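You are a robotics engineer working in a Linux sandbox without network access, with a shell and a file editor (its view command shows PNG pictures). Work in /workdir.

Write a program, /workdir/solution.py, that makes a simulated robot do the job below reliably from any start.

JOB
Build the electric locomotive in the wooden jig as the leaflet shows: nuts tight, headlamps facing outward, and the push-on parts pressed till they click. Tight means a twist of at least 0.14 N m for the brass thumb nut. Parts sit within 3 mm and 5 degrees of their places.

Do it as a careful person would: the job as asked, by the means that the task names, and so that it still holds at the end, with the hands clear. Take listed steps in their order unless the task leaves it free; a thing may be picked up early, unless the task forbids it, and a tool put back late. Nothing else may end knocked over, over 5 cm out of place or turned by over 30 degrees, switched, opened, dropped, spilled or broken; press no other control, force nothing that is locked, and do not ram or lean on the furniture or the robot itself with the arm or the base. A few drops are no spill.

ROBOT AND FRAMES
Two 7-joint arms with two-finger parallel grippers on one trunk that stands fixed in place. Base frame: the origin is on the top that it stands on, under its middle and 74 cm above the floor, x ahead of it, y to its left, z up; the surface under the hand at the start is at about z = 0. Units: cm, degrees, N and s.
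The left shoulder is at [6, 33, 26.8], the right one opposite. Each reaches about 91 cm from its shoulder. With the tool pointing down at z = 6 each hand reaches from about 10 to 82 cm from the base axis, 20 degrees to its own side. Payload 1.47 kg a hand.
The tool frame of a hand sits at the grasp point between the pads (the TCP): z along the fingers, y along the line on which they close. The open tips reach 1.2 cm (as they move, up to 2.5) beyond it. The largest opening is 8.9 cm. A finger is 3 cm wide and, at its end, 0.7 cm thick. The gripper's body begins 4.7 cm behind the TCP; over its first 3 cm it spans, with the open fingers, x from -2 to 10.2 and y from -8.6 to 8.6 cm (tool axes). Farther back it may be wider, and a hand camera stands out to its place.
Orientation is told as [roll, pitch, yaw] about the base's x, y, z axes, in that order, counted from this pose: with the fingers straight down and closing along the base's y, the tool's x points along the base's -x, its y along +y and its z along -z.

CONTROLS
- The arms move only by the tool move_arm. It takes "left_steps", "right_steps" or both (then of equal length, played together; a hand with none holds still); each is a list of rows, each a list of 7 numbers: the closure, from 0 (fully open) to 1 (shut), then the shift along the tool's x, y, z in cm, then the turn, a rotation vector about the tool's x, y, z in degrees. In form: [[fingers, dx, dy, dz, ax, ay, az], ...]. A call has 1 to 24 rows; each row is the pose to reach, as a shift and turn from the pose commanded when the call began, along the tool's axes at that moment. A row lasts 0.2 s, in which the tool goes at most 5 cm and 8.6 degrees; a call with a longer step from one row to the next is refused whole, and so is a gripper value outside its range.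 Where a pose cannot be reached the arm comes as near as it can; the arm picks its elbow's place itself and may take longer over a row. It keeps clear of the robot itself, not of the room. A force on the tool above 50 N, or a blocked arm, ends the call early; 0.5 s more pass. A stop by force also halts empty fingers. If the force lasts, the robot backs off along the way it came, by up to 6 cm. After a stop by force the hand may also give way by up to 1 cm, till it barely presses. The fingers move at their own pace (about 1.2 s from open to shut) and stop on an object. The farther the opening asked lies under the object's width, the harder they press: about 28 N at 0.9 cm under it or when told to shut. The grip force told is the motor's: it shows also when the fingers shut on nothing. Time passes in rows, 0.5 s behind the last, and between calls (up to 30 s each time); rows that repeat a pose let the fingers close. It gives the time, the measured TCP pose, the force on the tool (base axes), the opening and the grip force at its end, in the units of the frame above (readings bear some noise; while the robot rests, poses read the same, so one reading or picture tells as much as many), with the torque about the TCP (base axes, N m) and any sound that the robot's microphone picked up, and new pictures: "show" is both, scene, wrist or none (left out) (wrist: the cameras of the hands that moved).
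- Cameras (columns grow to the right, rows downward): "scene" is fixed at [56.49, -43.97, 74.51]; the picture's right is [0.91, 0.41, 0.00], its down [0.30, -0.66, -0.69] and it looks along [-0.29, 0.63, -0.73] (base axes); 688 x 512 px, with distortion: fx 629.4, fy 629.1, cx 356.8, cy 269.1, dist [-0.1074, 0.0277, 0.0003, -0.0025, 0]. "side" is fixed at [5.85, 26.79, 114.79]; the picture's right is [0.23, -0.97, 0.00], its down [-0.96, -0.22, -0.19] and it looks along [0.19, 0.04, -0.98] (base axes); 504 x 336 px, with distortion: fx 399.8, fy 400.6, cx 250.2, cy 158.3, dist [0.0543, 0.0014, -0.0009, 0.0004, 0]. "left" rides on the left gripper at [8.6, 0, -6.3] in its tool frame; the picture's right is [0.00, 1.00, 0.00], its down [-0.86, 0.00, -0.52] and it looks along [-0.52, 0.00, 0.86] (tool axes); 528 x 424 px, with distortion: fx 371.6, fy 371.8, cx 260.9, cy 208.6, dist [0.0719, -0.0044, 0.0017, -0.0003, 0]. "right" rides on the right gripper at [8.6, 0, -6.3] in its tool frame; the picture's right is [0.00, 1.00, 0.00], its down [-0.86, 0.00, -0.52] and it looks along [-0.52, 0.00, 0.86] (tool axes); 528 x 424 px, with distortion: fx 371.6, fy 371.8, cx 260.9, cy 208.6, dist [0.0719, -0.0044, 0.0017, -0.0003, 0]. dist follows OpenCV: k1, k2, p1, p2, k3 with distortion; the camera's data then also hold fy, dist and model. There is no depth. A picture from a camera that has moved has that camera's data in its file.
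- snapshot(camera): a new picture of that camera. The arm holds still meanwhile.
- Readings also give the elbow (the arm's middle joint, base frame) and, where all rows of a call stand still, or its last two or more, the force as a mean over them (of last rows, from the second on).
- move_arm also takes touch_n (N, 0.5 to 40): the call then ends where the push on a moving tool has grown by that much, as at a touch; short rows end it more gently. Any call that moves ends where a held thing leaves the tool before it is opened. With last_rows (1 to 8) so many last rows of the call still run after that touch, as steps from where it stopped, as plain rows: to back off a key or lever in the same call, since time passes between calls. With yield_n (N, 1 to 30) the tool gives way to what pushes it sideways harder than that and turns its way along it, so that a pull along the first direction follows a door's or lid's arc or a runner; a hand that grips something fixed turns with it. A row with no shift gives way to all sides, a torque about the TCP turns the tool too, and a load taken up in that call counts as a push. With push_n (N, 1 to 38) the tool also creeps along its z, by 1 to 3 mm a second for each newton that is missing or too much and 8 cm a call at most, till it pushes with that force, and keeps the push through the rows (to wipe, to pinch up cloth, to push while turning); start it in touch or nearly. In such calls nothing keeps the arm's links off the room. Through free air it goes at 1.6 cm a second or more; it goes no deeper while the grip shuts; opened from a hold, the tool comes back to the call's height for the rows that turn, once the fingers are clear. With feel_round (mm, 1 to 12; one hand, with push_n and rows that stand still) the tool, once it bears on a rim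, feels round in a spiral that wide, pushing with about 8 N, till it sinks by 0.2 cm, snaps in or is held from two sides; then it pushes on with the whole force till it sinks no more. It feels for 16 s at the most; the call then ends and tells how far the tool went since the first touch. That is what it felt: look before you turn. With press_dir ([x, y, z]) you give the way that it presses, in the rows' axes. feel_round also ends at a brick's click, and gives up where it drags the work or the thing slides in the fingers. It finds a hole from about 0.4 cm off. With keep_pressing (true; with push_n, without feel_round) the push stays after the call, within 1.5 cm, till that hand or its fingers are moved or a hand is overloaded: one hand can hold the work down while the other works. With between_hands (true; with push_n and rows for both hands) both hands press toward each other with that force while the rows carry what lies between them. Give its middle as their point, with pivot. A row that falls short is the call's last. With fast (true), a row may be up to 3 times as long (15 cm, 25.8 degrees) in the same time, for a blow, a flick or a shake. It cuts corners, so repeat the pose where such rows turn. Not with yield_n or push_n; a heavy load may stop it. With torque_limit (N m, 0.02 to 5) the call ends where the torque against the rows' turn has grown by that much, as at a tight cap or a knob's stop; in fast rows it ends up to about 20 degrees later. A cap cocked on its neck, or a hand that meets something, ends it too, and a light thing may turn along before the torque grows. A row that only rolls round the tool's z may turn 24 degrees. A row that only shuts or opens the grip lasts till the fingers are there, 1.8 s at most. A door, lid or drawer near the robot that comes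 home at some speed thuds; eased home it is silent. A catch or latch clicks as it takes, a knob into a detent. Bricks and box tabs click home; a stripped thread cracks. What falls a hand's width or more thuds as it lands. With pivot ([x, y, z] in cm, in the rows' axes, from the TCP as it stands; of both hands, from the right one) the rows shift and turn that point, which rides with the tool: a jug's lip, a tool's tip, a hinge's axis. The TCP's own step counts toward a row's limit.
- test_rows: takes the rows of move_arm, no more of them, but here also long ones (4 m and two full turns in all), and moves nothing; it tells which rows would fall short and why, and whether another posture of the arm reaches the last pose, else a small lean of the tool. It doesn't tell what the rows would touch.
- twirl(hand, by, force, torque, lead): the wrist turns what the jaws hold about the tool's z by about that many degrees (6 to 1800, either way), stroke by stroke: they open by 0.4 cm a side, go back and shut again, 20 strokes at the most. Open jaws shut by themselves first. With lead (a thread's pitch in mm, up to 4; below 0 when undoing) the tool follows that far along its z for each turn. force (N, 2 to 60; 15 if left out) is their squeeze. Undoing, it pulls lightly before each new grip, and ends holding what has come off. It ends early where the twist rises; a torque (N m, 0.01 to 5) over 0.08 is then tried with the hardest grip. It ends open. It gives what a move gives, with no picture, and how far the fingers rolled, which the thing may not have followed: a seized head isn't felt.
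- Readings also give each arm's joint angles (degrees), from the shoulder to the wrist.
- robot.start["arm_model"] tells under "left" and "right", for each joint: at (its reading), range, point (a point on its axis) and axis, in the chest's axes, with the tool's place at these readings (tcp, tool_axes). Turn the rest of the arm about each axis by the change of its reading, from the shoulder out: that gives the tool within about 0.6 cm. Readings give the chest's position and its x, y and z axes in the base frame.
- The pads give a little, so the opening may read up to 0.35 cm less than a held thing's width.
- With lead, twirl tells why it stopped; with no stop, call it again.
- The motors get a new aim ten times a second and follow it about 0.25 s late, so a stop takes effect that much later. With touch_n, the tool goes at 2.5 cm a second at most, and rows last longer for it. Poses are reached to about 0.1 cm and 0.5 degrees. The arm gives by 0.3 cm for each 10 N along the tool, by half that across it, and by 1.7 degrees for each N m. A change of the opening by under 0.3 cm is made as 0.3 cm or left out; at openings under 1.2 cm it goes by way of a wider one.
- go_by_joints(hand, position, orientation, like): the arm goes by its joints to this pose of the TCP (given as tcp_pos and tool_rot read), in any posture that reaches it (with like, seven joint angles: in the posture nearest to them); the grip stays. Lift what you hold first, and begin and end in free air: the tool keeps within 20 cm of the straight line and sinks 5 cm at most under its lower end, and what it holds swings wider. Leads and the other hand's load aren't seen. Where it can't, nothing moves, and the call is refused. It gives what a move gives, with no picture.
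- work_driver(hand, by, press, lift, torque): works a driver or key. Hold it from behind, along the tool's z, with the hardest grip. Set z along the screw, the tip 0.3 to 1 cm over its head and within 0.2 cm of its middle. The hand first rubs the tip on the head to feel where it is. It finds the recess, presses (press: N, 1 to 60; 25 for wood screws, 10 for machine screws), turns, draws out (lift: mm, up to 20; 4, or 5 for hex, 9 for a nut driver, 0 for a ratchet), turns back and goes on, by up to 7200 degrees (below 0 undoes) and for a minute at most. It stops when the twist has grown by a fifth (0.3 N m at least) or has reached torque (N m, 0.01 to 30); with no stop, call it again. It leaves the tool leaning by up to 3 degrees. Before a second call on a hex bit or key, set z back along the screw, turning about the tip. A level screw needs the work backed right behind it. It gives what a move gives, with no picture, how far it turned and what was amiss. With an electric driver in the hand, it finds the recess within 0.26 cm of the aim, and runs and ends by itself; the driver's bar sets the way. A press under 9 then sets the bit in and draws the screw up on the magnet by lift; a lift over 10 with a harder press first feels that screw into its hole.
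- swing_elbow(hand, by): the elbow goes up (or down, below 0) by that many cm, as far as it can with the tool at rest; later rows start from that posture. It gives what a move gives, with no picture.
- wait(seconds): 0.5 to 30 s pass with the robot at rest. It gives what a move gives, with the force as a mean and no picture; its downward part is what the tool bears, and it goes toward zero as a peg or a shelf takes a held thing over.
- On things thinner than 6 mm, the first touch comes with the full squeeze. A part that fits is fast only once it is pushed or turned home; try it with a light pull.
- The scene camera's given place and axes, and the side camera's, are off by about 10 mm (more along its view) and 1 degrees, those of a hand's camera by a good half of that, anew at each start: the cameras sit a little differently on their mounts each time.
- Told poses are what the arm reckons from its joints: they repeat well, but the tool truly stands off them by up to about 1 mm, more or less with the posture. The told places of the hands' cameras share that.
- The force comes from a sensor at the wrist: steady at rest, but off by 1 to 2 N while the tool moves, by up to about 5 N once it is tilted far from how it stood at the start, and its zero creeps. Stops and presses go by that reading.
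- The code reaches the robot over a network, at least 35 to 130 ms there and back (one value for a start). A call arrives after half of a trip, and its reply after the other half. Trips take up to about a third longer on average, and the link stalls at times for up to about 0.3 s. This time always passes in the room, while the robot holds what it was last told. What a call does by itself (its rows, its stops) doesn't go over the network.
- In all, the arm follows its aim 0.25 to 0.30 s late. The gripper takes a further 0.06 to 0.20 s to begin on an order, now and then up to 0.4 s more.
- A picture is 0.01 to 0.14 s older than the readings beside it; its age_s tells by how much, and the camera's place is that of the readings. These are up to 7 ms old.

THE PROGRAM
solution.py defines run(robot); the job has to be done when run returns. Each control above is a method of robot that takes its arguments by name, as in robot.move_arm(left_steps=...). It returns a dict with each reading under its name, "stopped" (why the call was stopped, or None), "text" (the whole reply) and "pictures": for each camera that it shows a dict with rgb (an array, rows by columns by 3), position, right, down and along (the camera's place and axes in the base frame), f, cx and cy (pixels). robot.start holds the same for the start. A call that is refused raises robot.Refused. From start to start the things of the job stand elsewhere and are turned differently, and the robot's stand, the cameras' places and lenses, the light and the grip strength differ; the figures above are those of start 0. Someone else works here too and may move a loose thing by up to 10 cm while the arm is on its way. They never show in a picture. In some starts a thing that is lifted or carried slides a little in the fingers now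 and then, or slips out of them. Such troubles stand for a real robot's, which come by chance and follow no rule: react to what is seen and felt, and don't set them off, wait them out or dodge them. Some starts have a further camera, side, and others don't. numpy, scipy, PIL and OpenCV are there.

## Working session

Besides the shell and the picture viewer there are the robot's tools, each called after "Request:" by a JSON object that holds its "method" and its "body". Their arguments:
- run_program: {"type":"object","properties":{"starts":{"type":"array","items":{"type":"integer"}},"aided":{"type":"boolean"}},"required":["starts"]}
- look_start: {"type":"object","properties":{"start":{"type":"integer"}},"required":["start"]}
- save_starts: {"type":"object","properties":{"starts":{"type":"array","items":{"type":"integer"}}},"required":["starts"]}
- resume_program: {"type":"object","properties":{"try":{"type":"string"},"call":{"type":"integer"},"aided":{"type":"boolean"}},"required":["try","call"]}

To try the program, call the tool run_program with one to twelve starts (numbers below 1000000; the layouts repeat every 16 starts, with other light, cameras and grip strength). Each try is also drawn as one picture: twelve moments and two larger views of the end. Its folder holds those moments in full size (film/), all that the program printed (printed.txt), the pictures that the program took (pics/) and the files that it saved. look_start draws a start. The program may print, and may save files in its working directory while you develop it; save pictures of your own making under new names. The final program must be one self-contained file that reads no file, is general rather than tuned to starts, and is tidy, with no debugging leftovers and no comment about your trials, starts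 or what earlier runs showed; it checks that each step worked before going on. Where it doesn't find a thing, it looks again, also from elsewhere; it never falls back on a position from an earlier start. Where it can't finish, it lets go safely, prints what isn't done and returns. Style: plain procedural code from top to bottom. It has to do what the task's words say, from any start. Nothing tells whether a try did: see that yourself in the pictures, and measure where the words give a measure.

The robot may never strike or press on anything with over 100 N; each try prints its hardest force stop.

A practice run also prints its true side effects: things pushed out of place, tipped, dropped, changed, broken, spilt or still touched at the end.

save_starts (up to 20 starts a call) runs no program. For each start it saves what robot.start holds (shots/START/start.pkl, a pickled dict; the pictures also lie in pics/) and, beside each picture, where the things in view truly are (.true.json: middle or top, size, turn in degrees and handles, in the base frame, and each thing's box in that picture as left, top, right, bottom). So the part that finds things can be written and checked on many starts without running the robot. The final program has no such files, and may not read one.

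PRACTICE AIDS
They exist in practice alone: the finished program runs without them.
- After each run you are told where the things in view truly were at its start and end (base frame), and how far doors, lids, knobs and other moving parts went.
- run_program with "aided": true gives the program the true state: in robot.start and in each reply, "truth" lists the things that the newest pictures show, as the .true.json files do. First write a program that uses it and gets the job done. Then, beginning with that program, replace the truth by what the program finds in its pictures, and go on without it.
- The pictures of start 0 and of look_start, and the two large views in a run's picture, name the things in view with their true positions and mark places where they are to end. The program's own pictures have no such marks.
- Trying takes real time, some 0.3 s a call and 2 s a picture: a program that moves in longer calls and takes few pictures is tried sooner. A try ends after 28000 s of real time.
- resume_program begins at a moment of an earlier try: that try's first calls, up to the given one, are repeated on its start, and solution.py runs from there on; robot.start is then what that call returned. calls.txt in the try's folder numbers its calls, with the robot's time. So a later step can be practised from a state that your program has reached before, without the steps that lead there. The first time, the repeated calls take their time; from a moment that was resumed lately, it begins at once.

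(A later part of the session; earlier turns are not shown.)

```bash
cd /workdir && cat src/j_survey.py src/j_t_lost.py src/i_find.py
```

```text
# ---------------------------------------------------------------- looking the table over

# Where the cameras go, 42 cm up: x, y, yaw and tilt. Those of the second round need to know where the walls are.
LOOKOUTS = dict(left=[(33, 33, 180, 5), (34, 4, 140, 8), (50, 4, 150, 30), (52, 34, 180, 30), (33, 36, 70, 10)],
                right=[(33, -33, 180, 5), (30, -8, 210, 8), (50, -4, 210, 30), (52, -34, 180, 30), (42, -54, 150, 22)])
FAR_LOOKOUTS = [(46, 56, 215, 25), (22, 66, 245, 15), (50, 76, 225, 30), (20, 86, 255, 28)]


def tour(hand, lookouts, shift):
    """Pictures from those of the lookouts, moved by a shift, that the arm can get to."""
    park(other(hand))
    set_fingers(hand, WIDEST)
    views = []
    for x, y, yaw, tilt in lookouts:
        goal = camera_at(hand, (x - shift, y + shift, 42), yaw + 3 * shift, tilt)
        if find_way(hand, goal, obstacles()):
            travel(hand, goal)
            views.append(look(hand))
    return views


def whole_tour(shift):
    return tour("right", LOOKOUTS["right"], shift) + tour("left", LOOKOUTS["left"] + FAR_LOOKOUTS, shift)


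def work_area():
    reach = np.min([norm(GRID - shoulder(hand)[:2], axis=-1) for hand in HANDS], 0)
    return (GRID < state["walls"]).all(-1) & (GRID[..., 0] > -8) & (norm(GRID, axis=-1) > 5.5) & (reach > 7) & (reach < 84)


def map_clutter(views, where):
    """Enters the heights of whatever the views show there that is no known thing."""
    cover(views, surroundings())
    heights = np.zeros(where.shape, np.float32)
    for patch in patches(views, where & (fixed_room(np.insert(GRID, 2, 0.9, -1)) > 0)):
        if len(patch) * CELL ** 2 > 1.5:
            levels = np.arange(1.0, TALLEST_PART)
            solid = np.cumprod(tally(views, patch[:, None] * [1, 1, 0] + levels[:, None] * UP)[1] == 0, axis=1)
            heights[cells(patch)] = solid.sum(1) + 1
    seen = np.zeros(where.shape, bool)
    seen[where] = tally(views, np.insert(GRID[where], 2, 0, 1))[0] > 0
    state["clutter"] = np.where(seen, heights, state["clutter"])


def first_survey():
    """Finds the walls, the leaflet, the jig and the parts, and calibrates the cameras on them."""
    for hand in HANDS:
        T = around_shoulder(hand, 0, 33, 33)
        jump(hand, T, inverse(hand, T)[0][0])
    views = []
    for hand in HANDS[::-1]:
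        own = tour(hand, LOOKOUTS[hand], 0)
        find_fingers(own)
        state["wood"][hand] = learn_wood(own)
        views += own
    calibrate(views, [], (4, 3, 2, 1.5))
    state["walls"] = find_walls(views)
    views += tour("left", FAR_LOOKOUTS, 0)
    state["walls"] = find_walls(views)
    jig = find_jig(views) or find_jig(views + whole_tour(6))
    if not jig:
        raise Trouble("the jig is not in sight")
    calibrate(views, [jig], (5, 3, 2))
    state.update(things=[jig], leaflet=find_leaflet(views, *state["walls"]), clutter=np.float32(6) * work_area())
    recognise(views, work_area(), as_laid_out)
    calibrate(views, state["things"], (4, 3, 2, 1.5))
    map_clutter(views, work_area())


def loose(kind=None):
    return [thing for thing in on_the_table() if "seat" not in thing and kind in (None, thing["kind"])]


def forget(thing):
    state["things"] = [known for known in state["things"] if known is not thing]


# ---------------------------------------------------------------- finding a part that has gone astray

ANYHOW = (1, 1, 1, 15, 15, 15)


def render(view, solids):
    """For each pixel: how far off the nearest of some solids is, a number for its face and the limits of its paint."""
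    shape, eye = view["rgb"].shape[:2], camera(view)[:3, 3]
    rays = unit(ground(view, np.indices(shape)[::-1].reshape(2, -1).T) - eye).reshape(*shape, 3)
    depth, faces, limits, count = np.full(shape, np.inf), np.zeros(shape, int), np.zeros((*shape, 6), np.float32), 1
    for kind, T in solids:
        model = MODELS[kind]
        heights = model["normals"] @ apply(inv(T), eye) - model["levels"]
        for corners, paint, planes in zip(model["corners"], model["paints"], np.split(np.arange(len(heights)), model["firsts"][1:])):
            outline = cv2.convexHull(np.rint(project(view, apply(T, corners))).astype(np.int32))
            pixels, planes = np.nonzero(cv2.fillConvexPoly(np.zeros(shape, np.uint8), outline, 1)), planes[heights[planes] > 0]
            reach = heights[planes] / np.maximum(-rays[pixels] @ T[:3, :3] @ model["normals"][planes].T, 1e-3)
            nearer = reach.max(1) < depth[pixels] + 0.002
            pixels, reach = tuple(np.array(pixels)[:, nearer]), reach[nearer]
            depth[pixels], faces[pixels], limits[pixels] = reach.max(1), count + planes[reach.argmax(1)], PAINTS[paint]
        count += len(heights)
    return depth, faces, limits


def against_the_known(view, solids):
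    """A copy of a view in which all that looks as the known solids should counts as bare background."""
    found, (depth, faces, limits) = colours(view), render(view, solids)
    usual = fits(found, limits) & (faces > 0)
    shades = ndimage.median(found[..., 0], faces * usual, np.arange(faces.max() + 1))
    usual &= np.abs(found[..., 0] - shades[faces]) < 0.3
    odd = cv2.morphologyEx(np.uint8(~usual & ~view["bare"]), cv2.MORPH_OPEN, np.ones((3, 3), np.uint8))
    return dict(view, bare=odd == 0, covered=view["fingers"], depth=depth)


def odd_patches(views, place, radius):
    """Groups of points near a place at which all views show something unknown, the largest first."""
    points = lattice(*[np.arange(-radius, radius, 0.4)] * 2, np.arange(0.4, 14, 0.4)) + place * [1, 1, 0]
    seen, bare = tally(views, points)
    points = points[(seen > 1) & (bare == 0) & work_area()[cells(points)]]
    taken = np.zeros(GRID.shape[:2], np.uint8)
    taken[cells(points)] = 1
    labels = cv2.connectedComponents(cv2.dilate(taken, np.ones((3, 3), np.uint8)))[1][cells(points)]
    return sorted((points[labels == k] for k in set(labels) if (labels == k).sum() > 5), key=len, reverse=True)


def random_poses(places, turns, anchors):
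    """Poses with the given turns that bring points of a part to places."""
    poses = np.tile(np.eye(4), (len(places), 1, 1))
    poses[:, :3, :3], poses[:, :3, 3] = turns.as_matrix(), places - turns.apply(anchors)
    return poses


def any_attitude(kind, patch, views):
    """The few poses, however turned, in which a part agrees best with the colours at a patch: by trial and selection."""
    dice, model, count = state["dice"], MODELS[kind], 4096
    anchors = (dice.choice(model["skin"], count) + model["centre"]) / 2
    poses = random_poses(dice.choice(patch, count), Rotation.from_quat(dice.normal(size=(count, 4))), anchors)
    merits = likeness(kind, poses, views, 60)
    for kept, step in zip((256, 128, 64, 48, 32, 24, 16, 12, 8), np.geomspace(0.4, 0.06, 9)):
        poses = np.repeat(poses[np.argsort(-merits)[:kept]], 20, 0)
        steps = dice.normal(0, step, (len(poses), 6)) * (np.arange(len(poses)) % 20 > 0)[:, None]
        turns = Rotation.from_matrix(poses[:, :3, :3]) * Rotation.from_rotvec(steps[:, 3:] * 2 / np.roll(extent(kind), 1).clip(2))
        poses = random_poses(carried(poses, model["centre"][None])[:, 0] + steps[:, :3], turns, model["centre"])
        merits = likeness(kind, poses, views, 60 + 4000 // kept).reshape(kept, 20)
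        poses, merits = poses[20 * np.arange(kept) + merits.argmax(1)], merits.max(1)
    return poses[np.argsort(-merits)]


def best_guess(kind, poses, views, spread, solids):
    found = [judged(kind, T, views, spread, solids) for T in poses]
    found = [guess for guess in found if not any(overlap(guess, dict(kind=k, pose=T)) for k, T in solids[:-1])]
    return max(found, key=lambda guess: guess["merit"], default=dict(kind=kind, pose=np.eye(4), merit=0))


def views_round(place, distances, tilts):
    """Pictures of a place from three sides, with the nearer hand."""
    hand = min(HANDS, key=lambda hand: norm(place[:2] - shoulder(hand)[:2]))
    park(other(hand))
    set_fingers(hand, WIDEST)
    views, facing = [], bearing_of(hand, pose(place)) + 180 + state["dice"].uniform(-20, 20)
    for turn in (0, 75, -75, 35, -35, 110, -110):
        poses = [looking_at(hand, place, distance, facing + turn, tilt) for tilt in tilts for distance in distances]
        if len(views) < 3 and travel_to_any(hand, poses):
            views.append(look(hand))
    return views


def make_out(thing, views):
    """How a part lies that is near its supposed place: at rest on the table, or else perched on something."""
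    kind, place, solids = thing["kind"], middle(thing["kind"], thing["pose"]), surroundings(thing)
    views = [against_the_known(view, solids) for view in views]
    poses = [thing["pose"]] + [T for patch in odd_patches(views, place, 3 + extent(kind).max() / 2)[:2]
                               for T in any_attitude(kind, patch, views)]
    free = best_guess(kind, poses, views, ANYHOW, solids)
    places = np.vstack([place, middle(kind, free["pose"]) + lattice(*[(0, -0.5, 0.5)] * 2, [0])])
    poses = [T for turn in any_way_up(kind) for T, _ in likely_poses(kind, resting(kind, turn), places, views)]
    at_rest = best_guess(kind, poses, views, ON_THE_TABLE, solids)
    leaning = hand_room(free["pose"][None], MODELS[kind]["edge"], obstacles(thing, clutter=0), -9)[0] < 0.5
    if at_rest["merit"] > (0.85 if leaning else 0.6) * free["merit"]:
        return dict(at_rest, perched=False)
    return dict(free, perched=True)


def look_closely(thing):
    """Makes sure of a part that may have come to lie in any way, or forgets it. Returns whether it is there."""
    place = middle(thing["kind"], thing["pose"])
    views = views_round(place, np.array([21, 26, 32]) + extent(thing["kind"]).max() / 2, (0, 15, -15, 30))
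    if len(views) > 1:
        thing.update(make_out(thing, views), roomy=False)
        thing["astray"] = thing["perched"] or thing["pose"][2, 2] < 0.9
        if thing["merit"] < 0.1:
            forget(thing)
        map_clutter(views, work_area() & (norm(GRID - place[:2], axis=-1) < 6 + extent(thing["kind"]).max() / 2))
    return thing["merit"] >= 0.1


def update_map(views, where):
    """Forgets the parts that have left their places, finds the missing ones and enters the rest as clutter."""
    for thing in loose():
        if where[cells(thing["pose"][:3, 3])]:
            cover(views, surroundings(thing))
            shown = best_views(views, apply(thing["pose"], thinned(MODELS[thing["kind"]]["skin"], 60)))
            if shown and likeness(thing["kind"], thing["pose"][None], shown, 200)[0] < -0.1:
                forget(thing)
    count = len(state["things"])
    recognise(views, where, any_way_up)
    map_clutter(views, where)
    for thing in state["things"][count:]:
        look_closely(thing)


def search(place):
    """Looks round a place for the missing parts, first on the table and then on whatever stands there."""
    views = views_round(place * [1, 1, 0], (36, 42), (15, 30, 0, -15))
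    if views:
        update_map(views, work_area() & (norm(GRID - place[:2], axis=-1) < 18))
    for kind in missing() if len(views) > 1 else []:
        solids = surroundings()
        copies = [against_the_known(view, solids) for view in views]
        found = [best_guess(kind, any_attitude(kind, patch, copies), copies, ANYHOW, solids)
                 for patch in odd_patches(copies, place, 18)[:5]]
        for guess in sorted(found, key=lambda guess: -guess["merit"])[:3]:
            if guess["merit"] > 0.02 and kind in missing():
                state["things"].append(guess)
                look_closely(guess)


# ---------------------------------------------------------------- finding the parts

KIT = dict(chassis=1, wheelset=2, motor=1, footplate=1, disc=2, nut=2, board=1, speaker=1, cab=1, bonnet=2,
           coupling=2, roof=1, pantograph=1, lamp=2)
ROUND = ("disc", "nut", "speaker")
ONE_WAY = ("bonnet", "coupling", "lamp")
UPRIGHT, ON_A_SIDE, ON_AN_END = [(0, 0, 0)], [(90, 0, 0), (-90, 0, 0)], [(0, 90, 0), (0, -90, 0)]
ON_THE_TABLE = (1, 1, 0.03, 0.1, 0.1, 15)


def resting(kind, turn):
    """The pose of a part that is turned over and lies on the table with its middle at the origin."""
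    T = pose(turn=turn)
    return flat(*-middle(kind, T)[:2], -apply(T, np.vstack(MODELS[kind]["corners"]))[:, 2].min()) @ T


def as_laid_out(kind):
    return UPRIGHT + ON_A_SIDE * (kind == "lamp")


@cache
def any_way_up(kind):
    """The turns at which a part can come to rest after a fall, each with its middle as low as it gets."""
    corners, found = np.vstack(MODELS[kind]["corners"]) - MODELS[kind]["centre"], list(as_laid_out(kind))
    for turn in ON_AN_END + ON_A_SIDE + [(180, 0, 0)]:
        first = 3 if turn[0] < 180 else 14

        def tipped(lean):
            return Rotation.from_rotvec([*lean, 0], degrees=True) * Rotation.from_rotvec(turn, degrees=True)
        lean = minimize(lambda lean: -tipped(lean).apply(corners)[:, 2].min(), (0, 0), method="Nelder-Mead",
                        options=dict(initial_simplex=[(0, 0), (first, 0), (0, first)], xatol=0.1)).x
        ups = likenesses(kind, np.eye(4))[:, :3, :3] @ tipped(lean).as_matrix()[2]
        if all(norm((ups - pose(turn=known)[2, :3]) * [kind != "wheelset", 1, kind != "wheelset"], axis=1).min() > 0.3
               for known in found):
            found.append(tuple(tipped(lean).as_rotvec(degrees=True)))
    return found


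def likenesses(kind, T):
    """All poses in which a part looks as it does in the given one."""
    period = 15 if kind in ROUND else 360 if kind in ONE_WAY else 180
    return np.array([T @ flat(0, 0, 0, yaw) for yaw in range(0, 360, period)])


def placements(places, yaws, rest):
    poses = np.repeat([[flat(0, 0, 0, yaw) @ rest for yaw in yaws]], len(places), 0)
    poses[:, :, :2, 3] += np.array(places)[:, None, :2]
    return poses.reshape(-1, 4, 4)


def likeness(kind, poses, views, most):
    """For each pose: the share of a part's surface that shows its paint, less the share that shows the bare table."""
    model = MODELS[kind]
    area = np.cumsum(model["area"] * (model["facing"] @ poses[:20, 2, :3].T > -0.5).any(1))
    i = np.searchsorted(area, (np.arange(most) + 0.5) / most * area[-1])
    points = carried(poses, model["skin"][i])
    total, weight, possible = 0, 1e-9, 0
    for view in views:
        found = colours(view)
        rays = unit(np.einsum("na,nab->nb", camera(view)[:3, 3] - points.mean(1), poses[:, :3, :3]))
        facing = np.clip(rays @ model["facing"][i].T, 0, None)
        shown, pixels = lookup(view, points)
        shown &= ~view["covered"][pixels]
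        total += (facing * shown * (fits(found[pixels], model["limits"][i]) * 1.0 - view["bare"][pixels])).sum(1)
        weight += (facing * shown).sum(1)
        possible += facing.sum(1)
    return total / (0.75 * weight + 0.25 * possible)


def climb(kind, T, views, steps, most):
    """Shifts and turns a part on the table, in ever smaller steps, to where the colours agree best."""
    for step in steps:
        turn = np.degrees(2 * step / extent(kind).max())
        for _ in range(5):
            here = middle(kind, T) * [1, 1, 0]
            places = here + apply(flat(0, 0, 0, yaw_of(T)), lattice([0, -step, step], [0, -step, step], [0]))
            poses = placements(places, [0] if kind in ROUND and T[2, 2] > 0.9 else [0, -turn, turn], pose(-here) @ T)
            merits = likeness(kind, poses, views, most)
            T = poses[merits.argmax()]
            if merits.argmax() == 0:
                break
    return T, merits.max()


def pixels_per_cm(view, point):
    return focal(view)[0] / norm(point - camera(view)[:3, 3])


def standing_free(kind, T, views):
    """The share of a band round a part's outline that shows the table or other known things."""
    free = []
    for view in views:
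        scale = pixels_per_cm(view, T[:3, 3])
        distance = cv2.distanceTransform(1 - silhouette(view, [(kind, T)]), cv2.DIST_L2, 3)
        free += [(view["bare"] | view["covered"])[(distance > 3.5 + 0.1 * scale) & (distance < 4.5 + 0.5 * scale)]]
    return np.concatenate(free + [[0]]).mean()


def judged(kind, T, views, spread=ON_THE_TABLE, blockers=()):
    """A guess, fitted to the edges and given a merit."""
    scale = max(pixels_per_cm(view, T[:3, 3]) for view in views)
    change, match = refine([(kind, T)], views, spread, 1.2 + scale * np.array([0.2, 0.1, 0.04, 0.03]), blockers, 350)
    T = change @ T
    colour = max(0, likeness(kind, T[None], views, 300)[0])
    return dict(kind=kind, pose=T, merit=match * colour * (0.3 + 0.7 * standing_free(kind, T, views)))


def best_views(views, points):
    """The three views that show most of some points, from near and from above."""
    merits = []
    for view in views:
        colours(view)
        shown, pixels = lookup(view, points)
        ray = camera(view)[:3, 3] - points.mean(0)
        merits.append(np.mean(shown & ~view["covered"][pixels]) ** 2 * ray[2] / norm(ray) ** 2)
    return [views[k] for k in np.argsort(merits)[:-4:-1] if merits[k] > 0.45 * max(merits)]


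def cover(views, solids):
    """Marks the pixels that known things account for."""
    for view in views:
        colours(view)
        shown = [(kind, T) for kind, T in solids if inside(view, project(view, apply(T, MODELS[kind]["edge"]))).any()]
        view["covered"] = view["fingers"] | (cv2.dilate(silhouette(view, shown), np.ones((7, 7), np.uint8)) > 0)


def patches(views, where):
    """Groups of cells at which something stands that no known thing accounts for."""
    points = np.c_[GRID[where], np.full(where.sum(), 0.9)]
    seen, bare = tally(views, points)
    solid = np.zeros(where.shape, np.uint8)
    solid[where] = (bare == 0) & (seen > tally(views, points, "covered")[1])
    solid = cv2.morphologyEx(solid, cv2.MORPH_OPEN, np.ones((2, 2), np.uint8), anchor=(0, 0))
    count, labels = cv2.connectedComponents(cv2.dilate(solid, np.ones((3, 3), np.uint8)))
    cells_, labels = GRID[solid > 0], labels[solid > 0]
    return [np.insert(cells_[labels == k], 2, 0.9, 1) for k in range(1, count) if (labels == k).sum() * CELL ** 2 > 0.6]


def likely_poses(kind, rest, places, views):
    """The few ways in which a part at rest near some places would agree best with the colours there."""
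    upright, length = rest[2, 2] > 0.9, extent(kind).max()
    period = 360 if kind in ONE_WAY or not upright else 1 if kind in ROUND else 180
    yaws = np.arange(0, period, 7.5 if length > 8 else 15)
    poses = placements(places, yaws, rest)
    merits = likeness(kind, poses, views, 50).reshape(len(places), -1)
    best = merits.max(0)
    peaks = (best >= np.roll(best, 1)) & (best >= np.roll(best, -1)) & (best > max(0.2, best.max() - 0.25))
    chosen = []
    for k in np.argsort(-best):
        if peaks[k] and all(abs(wrap(yaws[k] - yaws[j], period)) > 35 for j in chosen):
            chosen.append(k)
    steps = np.array([2, 1, 0.5]) * (0.12 + 0.02 * length)
    return [climb(kind, poses[merits[:, k].argmax() * len(yaws) + k], views, steps, int(80 + 16 * length))
            for k in chosen[:4]]


def guesses(patch, views, kinds, turns):
    """What a patch could be: each kind of part that suits its size and colours, in its likeliest poses."""
    views, found = best_views(views, patch), []
    centre, sides, _ = cv2.minAreaRect(np.float32(patch[:, :2]))
    places = np.vstack([centre, thinned(patch[:, :2], 10), (thinned(patch[:, :2], 9) + centre) / 2])
    for kind in kinds if views else []:
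        for turn in turns(kind):
            rest = resting(kind, turn)
            size = np.abs(rest[:3, :3]) @ extent(kind)
            room_for_it = 2.2 * np.prod(size[:2] + 0.5 * size[2] + 1)
            if max(sides) + CELL > 0.55 * size[:2].max() and len(patch) * CELL ** 2 < room_for_it:
                found += [(kind, T, colour * (0.3 + 0.7 * standing_free(kind, T, views)))
                          for T, colour in likely_poses(kind, rest, places, views) if colour > 0.35]
    found = [judged(kind, T, views) for kind, T, merit in found if merit > max(0.3, 0.7 * max(f[2] for f in found))]
    return [dict(guess, merit=guess["merit"] * (1 if guess["pose"][2, 2] > 0.9 or guess["kind"] == "lamp" else 0.85)) for guess in found]


def overlap(a, b):
    reach = min(extent(a["kind"]).min(), extent(b["kind"]).min()) / 4
    return any(depths(MODELS[p["kind"]], apply(inv(p["pose"]) @ q["pose"], thinned(MODELS[q["kind"]]["skin"], 200))).min() < -0.2
               or norm(middle(p["kind"], p["pose"]) - middle(q["kind"], q["pose"])) < 4 * reach for p, q in ((a, b), (b, a)))


def missing():
    return [kind for kind, count in KIT.items() if sum(thing["kind"] == kind for thing in state["things"]) < count]


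def surroundings(*but):
    return solids_of(on_the_table(*but)) + [("leaflet", state["leaflet"])]


def recognise(views, where, turns):
    """Adds the missing parts that the views show to the known things, the plainest first."""
    tried = {}
    for floor in (0.3, 0.2, 0.12):
        cover(views, surroundings())
        found = []
        for patch in patches(views, where) if missing() else []:
            key = (len(patch), *patch.mean(0).round(1))
            if key not in tried:
                tried[key] = guesses(patch, views, missing(), turns)
            found += tried[key]
        for guess in sorted(found, key=lambda guess: -guess["merit"]):
            if guess["merit"] > floor and guess["kind"] in missing() and not any(overlap(guess, t) for t in state["things"]):
                state["things"].append(guess)


def find_jig(views):
    """Finds the jig by the tint of its wood. None if it is not in sight."""
    for view in views:
        view["beech"] = fits(colours(view), np.array(PAINTS["beech"]))
    seen, beech = tally(views, FLOOR + 1.2 * UP, "beech")
    share = cv2.blur(np.float32(beech / np.maximum(seen, 1)), (5, 5))
    patch = FLOOR[largest_patch((share > 0.5) & (FLOOR[..., 0] > 8))]
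    if len(patch) < 100:
        return None
    views = best_views(views, patch)
    poses = placements(np.vstack([patch.mean(0), thinned(patch, 60)]), range(0, 180, 6), np.eye(4))
    T = climb("jig", poses[likeness("jig", poses, views, 100).argmax()], views, (1, 0.5, 0.25), 400)[0]
    change, match = refine([("jig", T)], views, ON_THE_TABLE, (6, 4, 2.5, 1.5))
    return dict(kind="jig", pose=change @ T, seat=np.eye(4)) if match > 0.15 else None


def find_leaflet(views, far, left):
    """Finds the stand by its paper, then fits its foot to where the bare table ends."""
    poses = placements(lattice(far - np.array([19, 21, 23]), np.arange(-60, left - 19, 2.0), [0]), [0], np.eye(4))
    T = poses[likeness("leaflet", poses, views, 200).argmax()]
    bare = tally(views, FLOOR)[1] > 0
    band = lattice(np.arange(-3.25, 12, 0.5), np.arange(-24.25, 24.5, 0.5), [0])
    outside = np.where((band[:, 0] < -0.3) | (np.abs(band[:, 1]) > 21.3), 1, -1)
    for step in (2, 1, 1, 0.5, 0.5, 0.25):
        poses = np.array([T @ flat(x, y, 0, 2 * turn) for x, y, turn in lattice(*[(0, -step, step)] * 3)])
        T = poses[((bare[cells(carried(poses, band), 2 * CELL)] - 0.5) @ outside).argmax()]
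    return T
```

```bash
cd /workdir && cat src/z_log.py; cat t_turn.py; cat t_mock.py; cat ed.py; cat lg.sh
```

```text
import time as _time, pickle as _pickle, traceback as _tb, os as _os, glob as _glob, sys as _sys, resource as _res
np.set_printoptions(suppress=True, linewidth=220, precision=2)
def note(*a):
    with open('log.txt', 'a') as f: print(f"[{state.get('calls',0)} t={state['reading']['time_s']:.0f} cpu={_time.process_time():.0f}]", *a, file=f)
def _init(self, *a):
    Exception.__init__(self, *a); note('TROUBLE', *a)
Trouble.__init__ = _init
_command = command
def _logged(name, kw, r):
    h = kw.get('hand') or ('left' if 'left_steps' in kw else 'right' if 'right_steps' in kw else None)
    extra = {k: v for k, v in r.items() if not k.startswith(('left', 'right', 'chest', 'time_s', 'truth', 'text', 'pictures', 'stopped in')) and v is not None}
    if h:
        rows = kw.get(h + '_steps')
        o = {k: v for k, v in kw.items() if k not in ('hand', 'like', 'position', 'orientation', h + '_steps')}
        note('  >', name, h[0], (len(rows), np.round(rows[-1], 2).tolist()) if rows else '', o or '', 'tcp', r[h + '_tcp_pos'], r[h + '_tool_rot'], 'F', r[h + '_ft_force'], 'M', r[h + '_ft_torque'], 'w', r[h + '_opening'], r[h + '_gripper_force'], 'q', np.round(r[h + '_joint angles']).astype(int).tolist(), list(extra.values()) or '')
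    elif name == 'wait' and extra: note('  > wait', list(extra.values()))
    if 'truth' in r: state['truth'] = r['truth']
def command(name, **kw):
    state['calls'] = state.get('calls', 0) + 1
    before = state['reading']
    try: r = _command(name, **kw)
    except Trouble:
        if state['reading'] is not before: _logged(name, kw, state['reading'])
        raise
    _logged(name, kw, r)
    return r
_look = look
def look(hand):
    v = _look(hand); v['number'] = state['views'] = state.get('views', -1) + 1; held = state['held']
    with open('views.pkl', 'ab') as f:
        _pickle.dump({**{k: x for k, x in v.items() if k in ('hand','tool','opening','focal','centre','dist','number')}, 'rgb': cv2.imencode('.png', v['rgb'])[1], 'call': state['calls'], 'mount': dict(state['mount']), 'zoom': dict(state['zoom']), 'told mount': state['told mount'], 'wood': dict(state['wood']), 'q': {h: reading(h, 'joint angles') for h in HANDS}, 'tcp': hand_pose(hand), 'held': held and (held['thing']['kind'], held['grip']),
                      'things': solids_of(on_the_table()), 'built': solids_of(assembly()), 'truth': state.get('truth'), 'leaflet': state.get('leaflet')}, f)
    note('  view', v['number'], hand, _sys._getframe(1).f_code.co_name, 'F', state['reading'][hand + '_ft_force'])
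    return v
_refine = refine
def refine(solids, views, *a, **k):
    change, match = _refine(solids, views, *a, **k); who = _sys._getframe(1).f_code.co_name
    if who in ('sight_assembly', 'sits_well'):
        T = a[4]; note(who.upper() if who == 'sits_well' else who, solids[-1][0] if len(solids) == 1 else 'all', round(match, 2), gap(T, change @ T))
    return change, match
_fit_in_hand = fit_in_hand
def fit_in_hand(view, kind, grip, *a):
    G, match = _fit_in_hand(view, kind, grip, *a); ref = state['held']['taken'] if state['held'] else grip
    note('grip' if state['held'] else 'took', kind, round(match, 2), middle(kind, G) - middle(kind, ref), gap(inv(ref), inv(G))[3:], 'w', view['opening'])
    return G, match
_relocate = relocate
def relocate(thing, view):
    T = thing['pose']; r = _relocate(thing, view)
    note('relocate', thing['kind'], r, round(judged(thing['kind'], thing['pose'], [view])['merit'], 2), gap(T, thing['pose']))
    return r
_pick_up = pick_up
def pick_up(move):
    G = move['start'] @ move['grip']
    note('PLAN', move['thing']['kind'], move['hand'], round(move['cost'], 1), move['seated'], move['start'][:3, 3], move['goal'][:3, 3], 'w', move['width'], 'tilt', round(np.degrees(np.arcsin(G[2, 0]))), 'up', round(move['start'][2, 2], 2))
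    return _pick_up(move)
_lower = lower_into_seat
def lower_into_seat(hand, home):
    note('home', home[:3, 3], round(yaw_of(home), 1))
    try: return _lower(hand, home)
    finally: note('LOWERED', state['held']['thing']['kind'], hand, gap(home, hand_pose(hand)) * [1, 1, -1, 1, 1, 1])
_update_map = update_map
def update_map(views, where):
    before = list(state['things']); _update_map(views, where)
    note('MAP gone', [t['kind'] for t in before if not any(t is u for u in state['things'])], 'new', [(t['kind'], round(t['merit'], 2), t['pose'][:3, 3].round(1), t['pose'][2, :3].round(1)) for t in state['things'] if not any(t is u for u in before)], 'missing', missing(), 'clutter', int((state['clutter'][where] > 0).sum()))
_first_survey = first_survey
def first_survey():
    _first_survey(); note('SURVEY missing', missing(), 'least', [(t['kind'], round(t['merit'], 2)) for t in state['things'][-3:]], 'walls', state['walls'], 'MB', _res.getrusage(0).ru_maxrss >> 10)
def checkpoint(name):
    import gzip
    with gzip.open(f"ck_{state['calls']:04d}_{name}.pkl.gz", 'wb', 1) as f:
        _pickle.dump({k: v for k, v in state.items() if k not in ('robot', 'reading')}, f)
def restore(robot, path):
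    import gzip
    state.update(_pickle.load(gzip.open(path)), robot=robot, reading=robot.start)
_advance = advance
def advance(kind):
    checkpoint(kind)
    return _advance(kind)
_recover = recover
def recover(count):
    checkpoint('recover')
    return _recover(count)
_run = run
def run(robot):
    try: _run(robot)
    except Exception: note('CRASH', _tb.format_exc()); print('CRASH', _tb.format_exc()[-300:])
    note('END', state['faults'], 'MB', _res.getrusage(0).ru_maxrss >> 10)
exec(open('t_plan.py').read().split("if __name__")[0])
s=int(sys.argv[1]); rng=np.random.default_rng(s)
for kind in sys.argv[2:] or STEPS:
    out=[]
    for turn in any_way_up(kind)[1:]:
        scene(s); state['held']=None; jig=state['things'][0]['pose']
        for k in list(STEPS)[:list(STEPS).index(kind)]:
            for th,seat in zip(loose(k),seats_of(k)): th.update(seat=seat,pose=jig@seat)
        th=loose(kind)[0]; rest=resting(kind,turn); P=free_places(th,[rest],obstacles(th)); th['pose']=P[rng.integers(8)]
        t=time.process_time(); txt=''
        for n in range(6):
            m=plan(th,[seat_pose(kind,x) for x in open_seats(kind)])
            if m['cost']==np.inf: txt+='FAIL'; break
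            txt+=f"{m['cost']:.0f}{m['hand'][0]} "; th['pose']=m['goal']
            if m['seated']: break
        out.append(f"{rest[2,:3].round(1)}: {txt}({time.process_time()-t:.0f}s)")
    print(kind,' | '.join(out).replace('  ',' '),flush=True)
exec(open('t_plan.py').read().split("if __name__")[0])
class Mock:
    class Refused(Exception): pass
    def __init__(s):
        s.T={h:parking(h) for h in HANDS}; s.q={h:inverse(h,s.T[h])[0][0] for h in HANDS}; s.w=dict.fromkeys(HANDS,WIDEST); s.n=0; s.top=0
    def r(s,**k):
        s.n+=1; o=dict(stopped=None,time_s=0); o.update(k)
        for h in HANDS: o.update({h+'_tcp_pos':s.T[h][:3,3],h+'_tool_rot':Rotation.from_matrix(s.T[h][:3,:3]@DOWN).as_euler('xyz',degrees=True),h+'_opening':s.w[h],h+'_joint angles':s.q[h]})
        return o
    def go_by_joints(s,hand,position,orientation,like):
        T=pose(position); T[:3,:3]=Rotation.from_euler('xyz',orientation,degrees=True).as_matrix()@DOWN; s.T[hand]=T; s.q[hand]=np.array(like)
        if abs(like[2])>45 or abs(like[4])>100: print('  ODD',hand,np.round(like),T[:3,3],np.degrees(np.arcsin(T[2,0])).round(),state['move']['thing']['kind'],sys._getframe(5).f_code.co_name,sys._getframe(6).f_code.co_name)
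        if state['held']: s.top=max(s.top,T[2,3])
        return s.r()
    def move_arm(s,**k):
        h='left' if 'left_steps' in k else 'right'; row=k[h+'_steps'][-1]; assert len(k[h+'_steps'])<=24
        D=pose(row[1:4],row[4:]); s.T[h]=s.T[h]@D; stop=None
        if state['held'] and held_pose is not None and k.get('touch_n')==2.0: s.T[h]=raised(s.T[h],1.0); stop='touch'
        if norm(row[1:])>0:
            q,st=inverse(h,s.T[h],s.q[h]); s.q[h]=q[0]
            if not np.isfinite(st[0]): print('  UNREACH',h,s.T[h][:3,3],q[0].round(),sys._getframe(3).f_code.co_name)
        s.w[h]=(1-row[0])*WIDEST if row[0]<1 else state['move']['width']
        return s.r(heard='snap' if k.get('push_n',0)>=18 else None,stopped=stop)
    def wait(s,seconds): return s.r()
    def twirl(s,**k): return s.r(stopped='torque')
def look(hand): return dict(tool=hand_pose(hand),opening=opening_of(hand))
def relocate(*a): return True
def fit_in_hand(view,kind,grip,*a): return grip,.8
def check_grip(): return None,True
def sight_assembly(*a): return True
def sits_well(*a): return True
def update_map(*a): pass
def why(hand,goal):
    pass
    maps=obstacles(); start,now=hand_pose(hand),reading(hand,'joint angles'); oq=reading(other(hand),'joint angles')
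    def d(T): return f"{T[:3,3].round(0)} yaw {wrap(yaw_of(T)-bearing_of(hand,T)-180):.0f} tilt {np.degrees(np.arcsin(T[2,0])):.0f}"
    print('   from',d(start),now.round().astype(int),'to',d(goal),inverse(hand,goal)[0][0].round().astype(int))
    for h in (10,16,26)*bool(os.environ.get('WHY')):
        stops=[at_height(start,h),at_height(goal,h),goal]; A,st=inverse(hand,stops); l,r=inverse(hand,stops[0],now); A[0],st[0]=(l[0],r[0]) if h>start[2,3] else (now,0)
        Q=sweep(A[:-1]); P=forward(hand,Q)[0]; f=lambda g:'%.1f/%.1f@%.1f/%.1f'%(g[0],g.min(),g.argmin()/len(g),g[-1])
        print('    h',h,st.round(1),'arm',f(arm_room(hand,Q,maps,oq)),'load',f(hand_room(P,load_points(hand),maps,5.7)),'body',f(hand_room(P,body_points(opening_of(hand)),maps,5.7)),'down',f(arm_room(hand,sweep(A[-2:]),maps,oq)))
_travel=travel
def travel(hand,goal):
    try: _travel(hand,goal)
    except Trouble:
        print('  NOWAY',hand,sys._getframe(1).f_code.co_name,state['move'] and state['move']['thing']['kind']); why(hand,goal); raise
_tta=travel_to_any
def travel_to_any(hand,poses):
    r=_tta(hand,poses); who=sys._getframe(1).f_code.co_name
    if not r and who!='search':
        ok=with_room(hand,poses); print('  NOANY',hand,who,state['move']['thing']['kind'],len(ok),'strain',np.isfinite(inverse(hand,np.array(poses))[1]).sum())
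        why(hand,ok[0] if len(ok) else poses[0])
    return r
if __name__=='__main__':
  for s in map(int,sys.argv[1:]):
    scene(s); t=time.process_time(); m=Mock(); state.update(robot=m,reading=m.r(),closure=dict.fromkeys(HANDS,0.),clicks=0,faults=[],move=None,held=None)
    try:
        for kind in STEPS: do_step(kind)
        stand_down()
    except Trouble as e: print('GIVE UP',e)
    print(s,'calls',m.n,'top',round(m.top),state['faults'],round(time.process_time()-t),flush=True)
def sub(f,a,b):
    f='src/'+f; s=open(f).read(); assert s.count(a)==1,(f,s.count(a),a[:70]); open(f,'w').write(s.replace(a,b))
def cut(f,a,z,b):
    f='src/'+f; s=open(f).read(); assert s.count(a)==1,(f,s.count(a),a[:70]); i=s.index(a); j=s.index(z,i) if z else len(s); open(f,'w').write(s[:i]+b+s[j:])
#!/bin/bash
# lg.sh run from to : compact log of calls
awk -v a=$2 -v b=$3 '{n=substr($1,2)+0; if (n>=a && n<=b) print}' runs/$1/log.txt | sed "s/move_arm //; s/go_by_joints/joints/; s/; the commanded pose[^'\"]*\('s line[^\"]*\)\?//; s/ cpu=[0-9]*//; s/the force on the tool changed by as much as was asked/TOUCH/; s/ (right hand)//; s/ (left hand)//; s/\.0\b//g; s/, /,/g; s/   */ /g" | ( [ -z "$Q" ] && sed "s/q \[[^]]*\]//" || cat ) | ( [ -z "$M" ] && sed "s/M \[[^]]*\]//" || cat ) | cut -c1-${W:-260}
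```

```bash
cd /workdir && cat src/d_fit.py; cat t_plan.py; sed -n 1,200p src/h_map.py
```

```text
# ---------------------------------------------------------------- fitting models to pictures

def told_pose(picture):
    T = pose(picture["position"])
    T[:3, :3] = Rotation.from_matrix(np.array([picture[k] for k in ("right", "down", "along")]).T).as_matrix()
    return T


def make_view(hand, picture, opening):
    return dict(hand=hand, rgb=np.ascontiguousarray(picture["rgb"], np.uint8), opening=opening,
                tool=told_pose(picture) @ inv(state["told mount"][hand]),
                focal=np.array([picture["f"], picture.get("fy", picture["f"])]),
                centre=np.array([picture["cx"], picture["cy"]]), dist=np.array(picture.get("dist", np.zeros(5)), float))


def focal(view):
    return view["focal"] * state["zoom"][view["hand"]]


def camera(view):
    return view["tool"] @ state["mount"][view["hand"]]


def project(view, points):
    """Pixels of points in the base frame; those behind or far beside the camera land outside the picture."""
    q = apply(inv(camera(view)), points)
    x, y = (np.clip(q[..., k] / np.maximum(q[..., 2], 1e-3), -1.5, 1.5) for k in (0, 1))
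    k1, k2, p1, p2, k3 = view["dist"]
    r = x * x + y * y
    stretch = 1 + r * (k1 + r * (k2 + r * k3))
    u = x * stretch + 2 * p1 * x * y + p2 * (r + 2 * x * x)
    v = y * stretch + 2 * p2 * x * y + p1 * (r + 2 * y * y)
    return np.stack([u, v], -1) * focal(view) + view["centre"]


def ground(view, pixels, height=0.0):
    """Where the rays through pixels meet a level plane."""
    lens = np.eye(3)
    lens[[0, 1], [0, 1]], lens[:2, 2] = focal(view), view["centre"]
    xy = cv2.undistortPoints(np.array(pixels, float).reshape(-1, 1, 2), lens, view["dist"]).reshape(-1, 2)
    C = camera(view)
    rays = np.c_[xy, np.ones(len(xy))] @ C[:3, :3].T
    return C[:3, 3] + rays * ((height - C[2, 3]) / np.minimum(rays[:, 2:], -1e-3))


def inside(view, pixels, margin=2):
    return ((pixels > margin) & (pixels < np.array(view["rgb"].shape[1::-1]) - 1 - margin)).all(-1)


def sample(image, pixels):
    grid = pixels.astype(np.float32).reshape(-1, pixels.shape[-2], 2)
    found = cv2.remap(image, grid, None, cv2.INTER_LINEAR, borderMode=cv2.BORDER_REPLICATE)
    return found.reshape(pixels.shape[:-1] + image.shape[2:])


def tip_depth(opening):
    """How far the fingertips reach beyond the TCP."""
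    return np.sqrt(5.5 ** 2 - (opening / 2 - 0.9) ** 2) - 3.0


def finger_poses(view):
    shift = (0, view["opening"] / 2, tip_depth(view["opening"]))
    return [view["tool"] @ flat(0, 0, 0, yaw) @ pose(shift) for yaw in (0, 180)]


def in_sight(view, points, blockers):
    """Which points in the base frame lie in the picture, behind neither the fingers nor other things."""
    eye = camera(view)[:3, 3]
    pixels = project(view, points)
    seen = inside(view, pixels, 4)
    if "screened" in view:
        seen[seen] = view["screened"][tuple(pixels[seen, ::-1].astype(int).T)] == 0
    for kind, T in list(blockers) + [("finger", F) for F in finger_poses(view)]:
        back = inv(T)
        seen[seen] = ~hidden(MODELS[kind], apply(back, points[seen]), apply(back, eye))
    return seen


def thinned(chosen, most):
    return chosen[np.linspace(0, len(chosen) - 1, most).astype(int)] if len(chosen) > most else chosen


def visible_edges(view, model, T, blockers=(), most=900):
    eye = apply(inv(T), camera(view)[:3, 3])
    ray = unit(eye - model["edge"])
    a, b = (model["side_a"] * ray).sum(1), (model["side_b"] * ray).sum(1)
    facing = np.where(model["sharp"], (a > 0) | (b > 0), a * b < 0) & (np.abs((model["along"] * ray).sum(1)) < 0.96)
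    chosen = thinned(np.flatnonzero(facing), most)
    chosen = chosen[in_sight(view, apply(T, model["edge"][chosen]), blockers)]
    return chosen[~hidden(model, model["edge"][chosen], eye, model["owner"][chosen])]


def contrast(view):
    """The picture as brightness and two strengthened colour differences."""
    if "contrast" not in view:
        mix = np.array([[0.4, 0.45, 0.15], [1.3, -1.3, 0], [0, 0.9, -0.9]], np.float32)
        image = cv2.transform(view["rgb"].astype(np.float32), mix)
        image[..., 1:] = cv2.GaussianBlur(image[..., 1:], (0, 0), 0.7)
        view["contrast"] = image
    return view["contrast"]


def edge_offsets(view, points, along, reach):
    """Searches across edges: the distance in pixels to the likeliest step, its strength and the way across."""
    pixels = project(view, points)
    tangent = unit(project(view, points + 0.02 * along) - pixels)
    across = np.c_[-tangent[:, 1], tangent[:, 0]]
    steps = np.arange(-reach - 1.5, reach + 1.6, 0.5)
    line = pixels[:, None] + steps[:, None] * across[:, None]
    profile = sum(sample(contrast(view), line + side * tangent[:, None]) for side in (-1.2, 0, 1.2)) / 3
    slope = norm(profile[:, 3:] - profile[:, :-3], axis=2)
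    before, peak, after = slope[:, :-2], slope[:, 1:-1], slope[:, 2:]
    spot = steps[2:-3] + 0.25 + 0.25 * (after - before) / np.maximum(2 * peak - before - after, 1e-3)
    strength = peak / (profile[:, 2:-3, 0] + 45)
    merit = np.where((peak >= before) & (peak > after), np.minimum(strength, 0.2) * np.exp(-(spot / reach) ** 2), 0)
    best = np.arange(len(points)), merit.argmax(1)
    found = merit[best] > 0
    return np.where(found, spot[best], reach), strength[best] * found, across


def pixel_rates(view, points, across, frame):
    """Pixels that points move across their edges for each cm and degree that they move in the axes of a frame."""
    C = camera(view)
    q = apply(inv(C), points)
    n = across * focal(view) / q[:, 2:]
    rate = np.c_[n, -(n * q[:, :2]).sum(1) / q[:, 2]] @ C[:3, :3].T @ frame[:3, :3]
    return np.c_[rate, np.radians(np.cross(apply(inv(frame), points), rate))]


def trust(strength):
    return np.clip((strength - 0.03) / 0.07, 0, 1)


def solve_robustly(rates, offsets, weights, reach, stiffness, away):
    """The step that fits most edges, held by a spring towards where the estimate began."""
    step = np.zeros(rates.shape[1])
    for scale in (reach, reach / 2, reach / 3, reach / 4):
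        w = weights / (1 + ((offsets - rates @ step) / max(scale, 0.35)) ** 2) ** 2
        information = rates.T @ (rates * w[:, None]) + stiffness
        step = np.linalg.solve(information, rates.T @ (w * offsets) - stiffness @ away)
    return step


def refine(solids, views, spread, reaches, blockers=(), most=900, axes=np.eye(4)):
    """Fits the edges of pairs of kind and pose to views, moving all of them as one.

    spread is how far they may shift and turn along the given axes, reaches how many pixels each round searches.
    Returns the change of pose and the share of the visible edges that the pictures show.
    """
    frame, change, away = axes.copy(), np.eye(4), np.zeros(6)
    frame[:3, 3] = np.mean([middle(kind, T) for kind, T in solids], 0)
    stiffness = np.diag(np.array(spread, float) ** -2)
    for turn, reach in enumerate(reaches):
        moved = [(kind, change @ T) for kind, T in solids]
        if turn in (0, len(reaches) - 2):
            chosen = [(view, k, visible_edges(view, MODELS[kind], T, moved[:k] + moved[k + 1:] + list(blockers), most))
                      for view in views for k, (kind, T) in enumerate(moved)]
        rows = []
        for view, k, i in chosen:
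            model, T = MODELS[moved[k][0]], moved[k][1]
            if len(i) > 5:
                points = apply(T, model["edge"][i])
                offsets, strength, across = edge_offsets(view, points, model["along"][i] @ T[:3, :3].T, reach)
                rows.append(np.c_[pixel_rates(view, points, across, frame), offsets, trust(strength),
                                  model["length"][i] / model["length"][i].mean()])
        if not rows:
            return change, 0.0
        rates, offsets, trusted, lengths = (np.vstack(rows)[:, k] for k in (slice(6), 6, 7, 8))
        step = solve_robustly(rates, offsets, trusted * lengths, reach, stiffness, away)
        away += step
        change = frame @ pose(step[:3], step[3:]) @ inv(frame) @ change
    leeway = 0.7 + 0.02 * norm(rates[:, :3], axis=1)
    return change, np.average(trusted * np.exp(-((offsets - rates @ step) / leeway) ** 2), weights=lengths)


def calibrate(views, things, reaches):
    """Fits the cameras' mounts and focal lengths, together with the things' poses, to those things and the fingers."""
    count = 14 + 6 * (len(things) + len(views))
    spread = np.r_[np.tile([0.6, 0.6, 1.2, 0.6, 0.6, 0.6, 0.006], 2), np.tile([2, 2, 0.03, 0.05, 0.05, 10], len(things)),
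                   np.tile([0.04, 0.04, 0.04, 0.06, 0.06, 0.06], len(views))]
    away = np.zeros(count)
    away[:14] = np.ravel([np.r_[gap(state["told mount"][h], state["mount"][h]), state["zoom"][h] - 1] for h in HANDS])
    for reach in reaches:
        rates, facts = [], []
        for v, view in enumerate(views, len(things)):
            seen = [(t, thing["kind"], thing["pose"]) for t, thing in enumerate(things)]
            for t, kind, T in seen + [(None, "finger", F) for F in finger_poses(view)]:
                model = MODELS[kind]
                i = visible_edges(view, model, T, most=1500 if kind == "jig" else 400)
                if len(i) < 10:
                    continue
                points = apply(T, model["edge"][i])
                offsets, strength, across = edge_offsets(view, points, model["along"][i] @ T[:3, :3].T, reach)
                block, first = np.zeros((len(i), count), np.float32), 7 * HANDS.index(view["hand"])
                block[:, first:first + 6] = -pixel_rates(view, points, across, camera(view))
                block[:, first + 6] = ((project(view, points) - view["centre"]) * across).sum(1)
                if t is not None:
                    block[:, 14 + 6 * t:20 + 6 * t] = pixel_rates(view, points, across, pose(T[:3, 3]))
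                    block[:, 14 + 6 * v:20 + 6 * v] = -pixel_rates(view, points, across, view["tool"])
                rates.append(block)
                facts.append(np.c_[offsets, trust(strength) * (0.1 if t is None else 1)])
        step = solve_robustly(np.vstack(rates), *np.vstack(facts).T, reach, np.diag(spread ** -2), away)
        away += step
        for hand, change in zip(HANDS, step[:14].reshape(2, 7)):
            state["mount"][hand] = state["mount"][hand] @ pose(change[:3], change[3:6])
            state["zoom"][hand] += change[6]
        changes = [pose(change[:3], change[3:]) for change in step[14:].reshape(-1, 6)]
        for thing, change in zip(things, changes):
            here = pose(thing["pose"][:3, 3])
            thing["pose"] = here @ change @ inv(here) @ thing["pose"]
        for view, change in zip(views, changes[len(things):]):
            view["tool"] = view["tool"] @ change
exec(open('dev.py').read())
def scene(s):
    f=f'ck/scene{s}.pkl'
    if not os.path.exists(f):
        V,th=calibrated(s); D=pickle.load(open('db.pkl','rb'))[s]; state.update(things=th,leaflet=D['leaflet'],walls=D['walls']); state['clutter']=np.float32(6)*work_area()
        map_clutter(V,work_area()); pickle.dump({k:v for k,v in state.items()},open(f,'wb'))
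    state.update(pickle.load(open(f,'rb')),setbacks=[]); state['things'][0]['seat']=np.eye(4); return state['things']
def top(c,half=9,extra=(),N=360):
    im=np.full((N,N,3),255,np.uint8); px=lambda P:np.c_[N/2-(P[:,1]-c[1])*N/2/half,N/2-(P[:,0]-c[0])*N/2/half]
    h=np.maximum(state['clutter'],(fixed_room(np.insert(GRID,2,1,-1))<0)*12); sel=h>0
    for p,z in zip(px(GRID[sel]),h[sel]):
        if -5<p[0]<N+5 and -5<p[1]<N+5: cv2.circle(im,tuple(int(x) for x in p),2,(int(max(0,255-z*20)),200,200),-1)
    for k,T in sorted(list(solids_of(state['things']))+list(extra),key=lambda a:a[1][2,3]):
        for C in MODELS[k]['corners']: cv2.polylines(im,[cv2.convexHull(px(apply(T,C)).astype(np.int32))],True,(0,0,255) if k=='finger' else (0,0,0),1)
    return im
def simulate(s,kinds=STEPS):
    out=[]
    for kind in kinds:
        txt=''; n=0
        while open_seats(kind):
            p=next_move(kind); a=p['thing']; n+=1; tilt=np.degrees(np.arcsin((p['start']@p['grip'])[2,0]))
            txt+=('' if a['kind']==kind else '*'+a['kind'][:4])+p['hand'][0].upper()+('%.0f'%p['cost'])+('' if abs(tilt)<5 else '/%d'%tilt)+' '
            if not np.isfinite(p['cost']) or n>14:
                im=top(a['pose'][:3,3]); cv2.putText(im,f"{s} {kind} {a['pose'][:2,3].round()}",(5,20),0,.6,(0,0,255),2); cv2.imwrite(f'v/inf_{s}_{kind}{len(open_seats(kind))}.png',im)
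                a=loose(kind)[0] if a['kind']!=kind else a; p['seated']=True; p['goal']=seat_pose(kind,open_seats(kind)[0])
            a['pose']=p['goal']
            if p['seated']: a['seat']=min(open_seats(kind),key=lambda S:norm(seat_pose(kind,S)[:3,3]-a['pose'][:3,3])); a['pose']=seat_pose(kind,a['seat'])
        if n>KIT[kind]*(1+(kind=='lamp')) or 'inf' in txt: out.append(kind[:4]+':'+txt)
    return ''.join(out)
if __name__=='__main__':
  for s in map(int,sys.argv[1:]):
    th=scene(s); t=time.process_time(); print(s,simulate(s),round(time.process_time()-t),flush=True)


# ---------------------------------------------------------------- telling the table from what stands on it

def tints(view):
    """The picture as logarithms of brightness, yellowness and redness."""
    logs = np.log(cv2.GaussianBlur(view["rgb"].astype(np.float32), (0, 0), 0.7) + 4)
    return cv2.transform(logs, np.array([[0, 1, 0], [0, 1, -1], [1, -1.3, 0.3]], np.float32))


def learn_wood(views):
    """The commonest yellowish tint in one camera's pictures."""
    found = np.vstack([tints(view)[:280:4, ::4].reshape(-1, 3) for view in views])
    found = found[(found[:, 1] > 0.24) & (found[:, 0] > 4.0)]
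    middle = np.median(found, 0)
    for width in (3, 2, 1, 1, 1):
        middle = np.median(found[(np.abs(found - middle) < np.array([0.5, 0.06, 0.02]) * width).all(1)], 0)
    return middle


def silhouette(view, solids):
    """Which pixels the given pairs of kind and pose cover."""
    mask = np.zeros(view["rgb"].shape[:2], np.uint8)
    for kind, T in solids:
        corners = MODELS[kind]["corners"]
        pixels = np.rint(8 * project(view, apply(T, np.vstack(corners)))).astype(np.int32)
        for solid in np.split(pixels, np.cumsum([len(c) for c in corners])[:-1]):
            cv2.fillConvexPoly(mask, cv2.convexHull(solid), 1, shift=3)
    return mask


def finger_mask(view):
    return silhouette(view, [("finger", F) for F in finger_poses(view)])


def find_fingers(views):
    """Shifts a camera's mount until the fingers cover what stays dark in all its pictures."""
    hand = views[0]["hand"]
    brightest = np.max([view["rgb"][220:-10, :, 1] for view in views], 0)
    dark = cv2.threshold(brightest, 0, 1, cv2.THRESH_BINARY_INV + cv2.THRESH_OTSU)[1]

    def mismatch(shift):
        state["mount"][hand] = state["told mount"][hand] @ pose(shift)
        return np.count_nonzero(finger_mask(views[0])[220:-10] != dark)
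    options = dict(initial_simplex=np.vstack([np.zeros(3), 0.5 * np.eye(3)]), xatol=0.02, fatol=20)
    mismatch(minimize(mismatch, np.zeros(3), method="Nelder-Mead", options=options).x)


def colours(view):
    """Tints as differences from the table's, with its light and shade taken out; also marks the bare table."""
    if "colours" not in view:
        found = tints(view) - state["wood"][view["hand"]].astype(np.float32)
        light, yellow, red = cv2.split(found)
        glare = np.clip(view["rgb"][..., 0] - np.float32(215), 0, None) / 40
        alike = (yellow > -0.1 - 0.04 * glare) & (yellow < 0.17) & (red < 0.1) & (red > -0.045 - 0.06 * glare)
        alike &= cv2.morphologyEx(light, cv2.MORPH_GRADIENT, np.ones((5, 5), np.uint8)) < 0.3
        weight = (alike & (light > -0.9)).astype(np.float32)
        total, count = (cv2.GaussianBlur(cv2.resize(a, None, fx=0.25, fy=0.25, interpolation=cv2.INTER_AREA), (0, 0), 5)
                        for a in (weight * light, weight))
        found[..., 0] -= cv2.resize((total - 0.001) / (count + 0.01), light.shape[::-1])
        found[view["rgb"][..., 1] > 246, 1:] = np.nan
        view["fingers"] = view["covered"] = cv2.dilate(finger_mask(view), np.ones((7, 7), np.uint8)) > 0
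        bare = alike & (found[..., 0] > -0.45) & (found[..., 0] < 0.25) & ~view["fingers"]
        view["bare"] = cv2.medianBlur(bare.astype(np.uint8), 3) > 0
        view["colours"] = found
    return view["colours"]


def fits(found, limits):
    """Whether colours lie within a paint's limits. Glare has no tint and is judged by its brightness."""
    return ~((found < limits[..., 0::2]) | (found > limits[..., 1::2])).any(-1)


def lookup(view, points):
    """Which points a view shows, and their rows and columns."""
    pixels = project(view, points)
    column, row = (np.rint(pixels[..., k]).astype(np.int32).clip(0, view["rgb"].shape[1 - k] - 1) for k in (0, 1))
    shown = inside(view, pixels) & ~view["fingers"][row, column]
    if "depth" in view:
        shown &= norm(points - camera(view)[:3, 3], axis=-1) < view["depth"][row, column] + 0.1
    return shown, (row, column)


def tally(views, points, mask="bare"):
    """In how many views each point is seen, and in how many of them it lies within a mask."""
    seen, within = np.zeros((2,) + points.shape[:-1], np.uint8)
    for view in views:
        colours(view)
        shown, pixels = lookup(view, points)
        shown &= norm(points - camera(view)[:3, 3], axis=-1) < 85
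        seen += shown
        within += shown & view[mask][pixels]
    return seen, within


FLOOR = np.dstack([GRID, np.zeros(GRID.shape[:2])])[::2, ::2]


def largest_patch(mask):
    mask = cv2.morphologyEx(mask.astype(np.uint8), cv2.MORPH_OPEN, np.ones((7, 7), np.uint8))
    labels = cv2.connectedComponents(mask)[1]
    return (labels == np.bincount(labels.ravel(), mask.ravel()).argmax()) & (mask > 0)


def find_walls(views):
    """How far ahead and to the left the table is known to reach."""
    top = largest_patch(tally(views, FLOOR)[1] > 0)
    return FLOOR[top.sum(1) > 24, 0, 0].max(initial=55) - 0.5, FLOOR[0, top.sum(0) > 24, 1].max(initial=50) - 0.5
```

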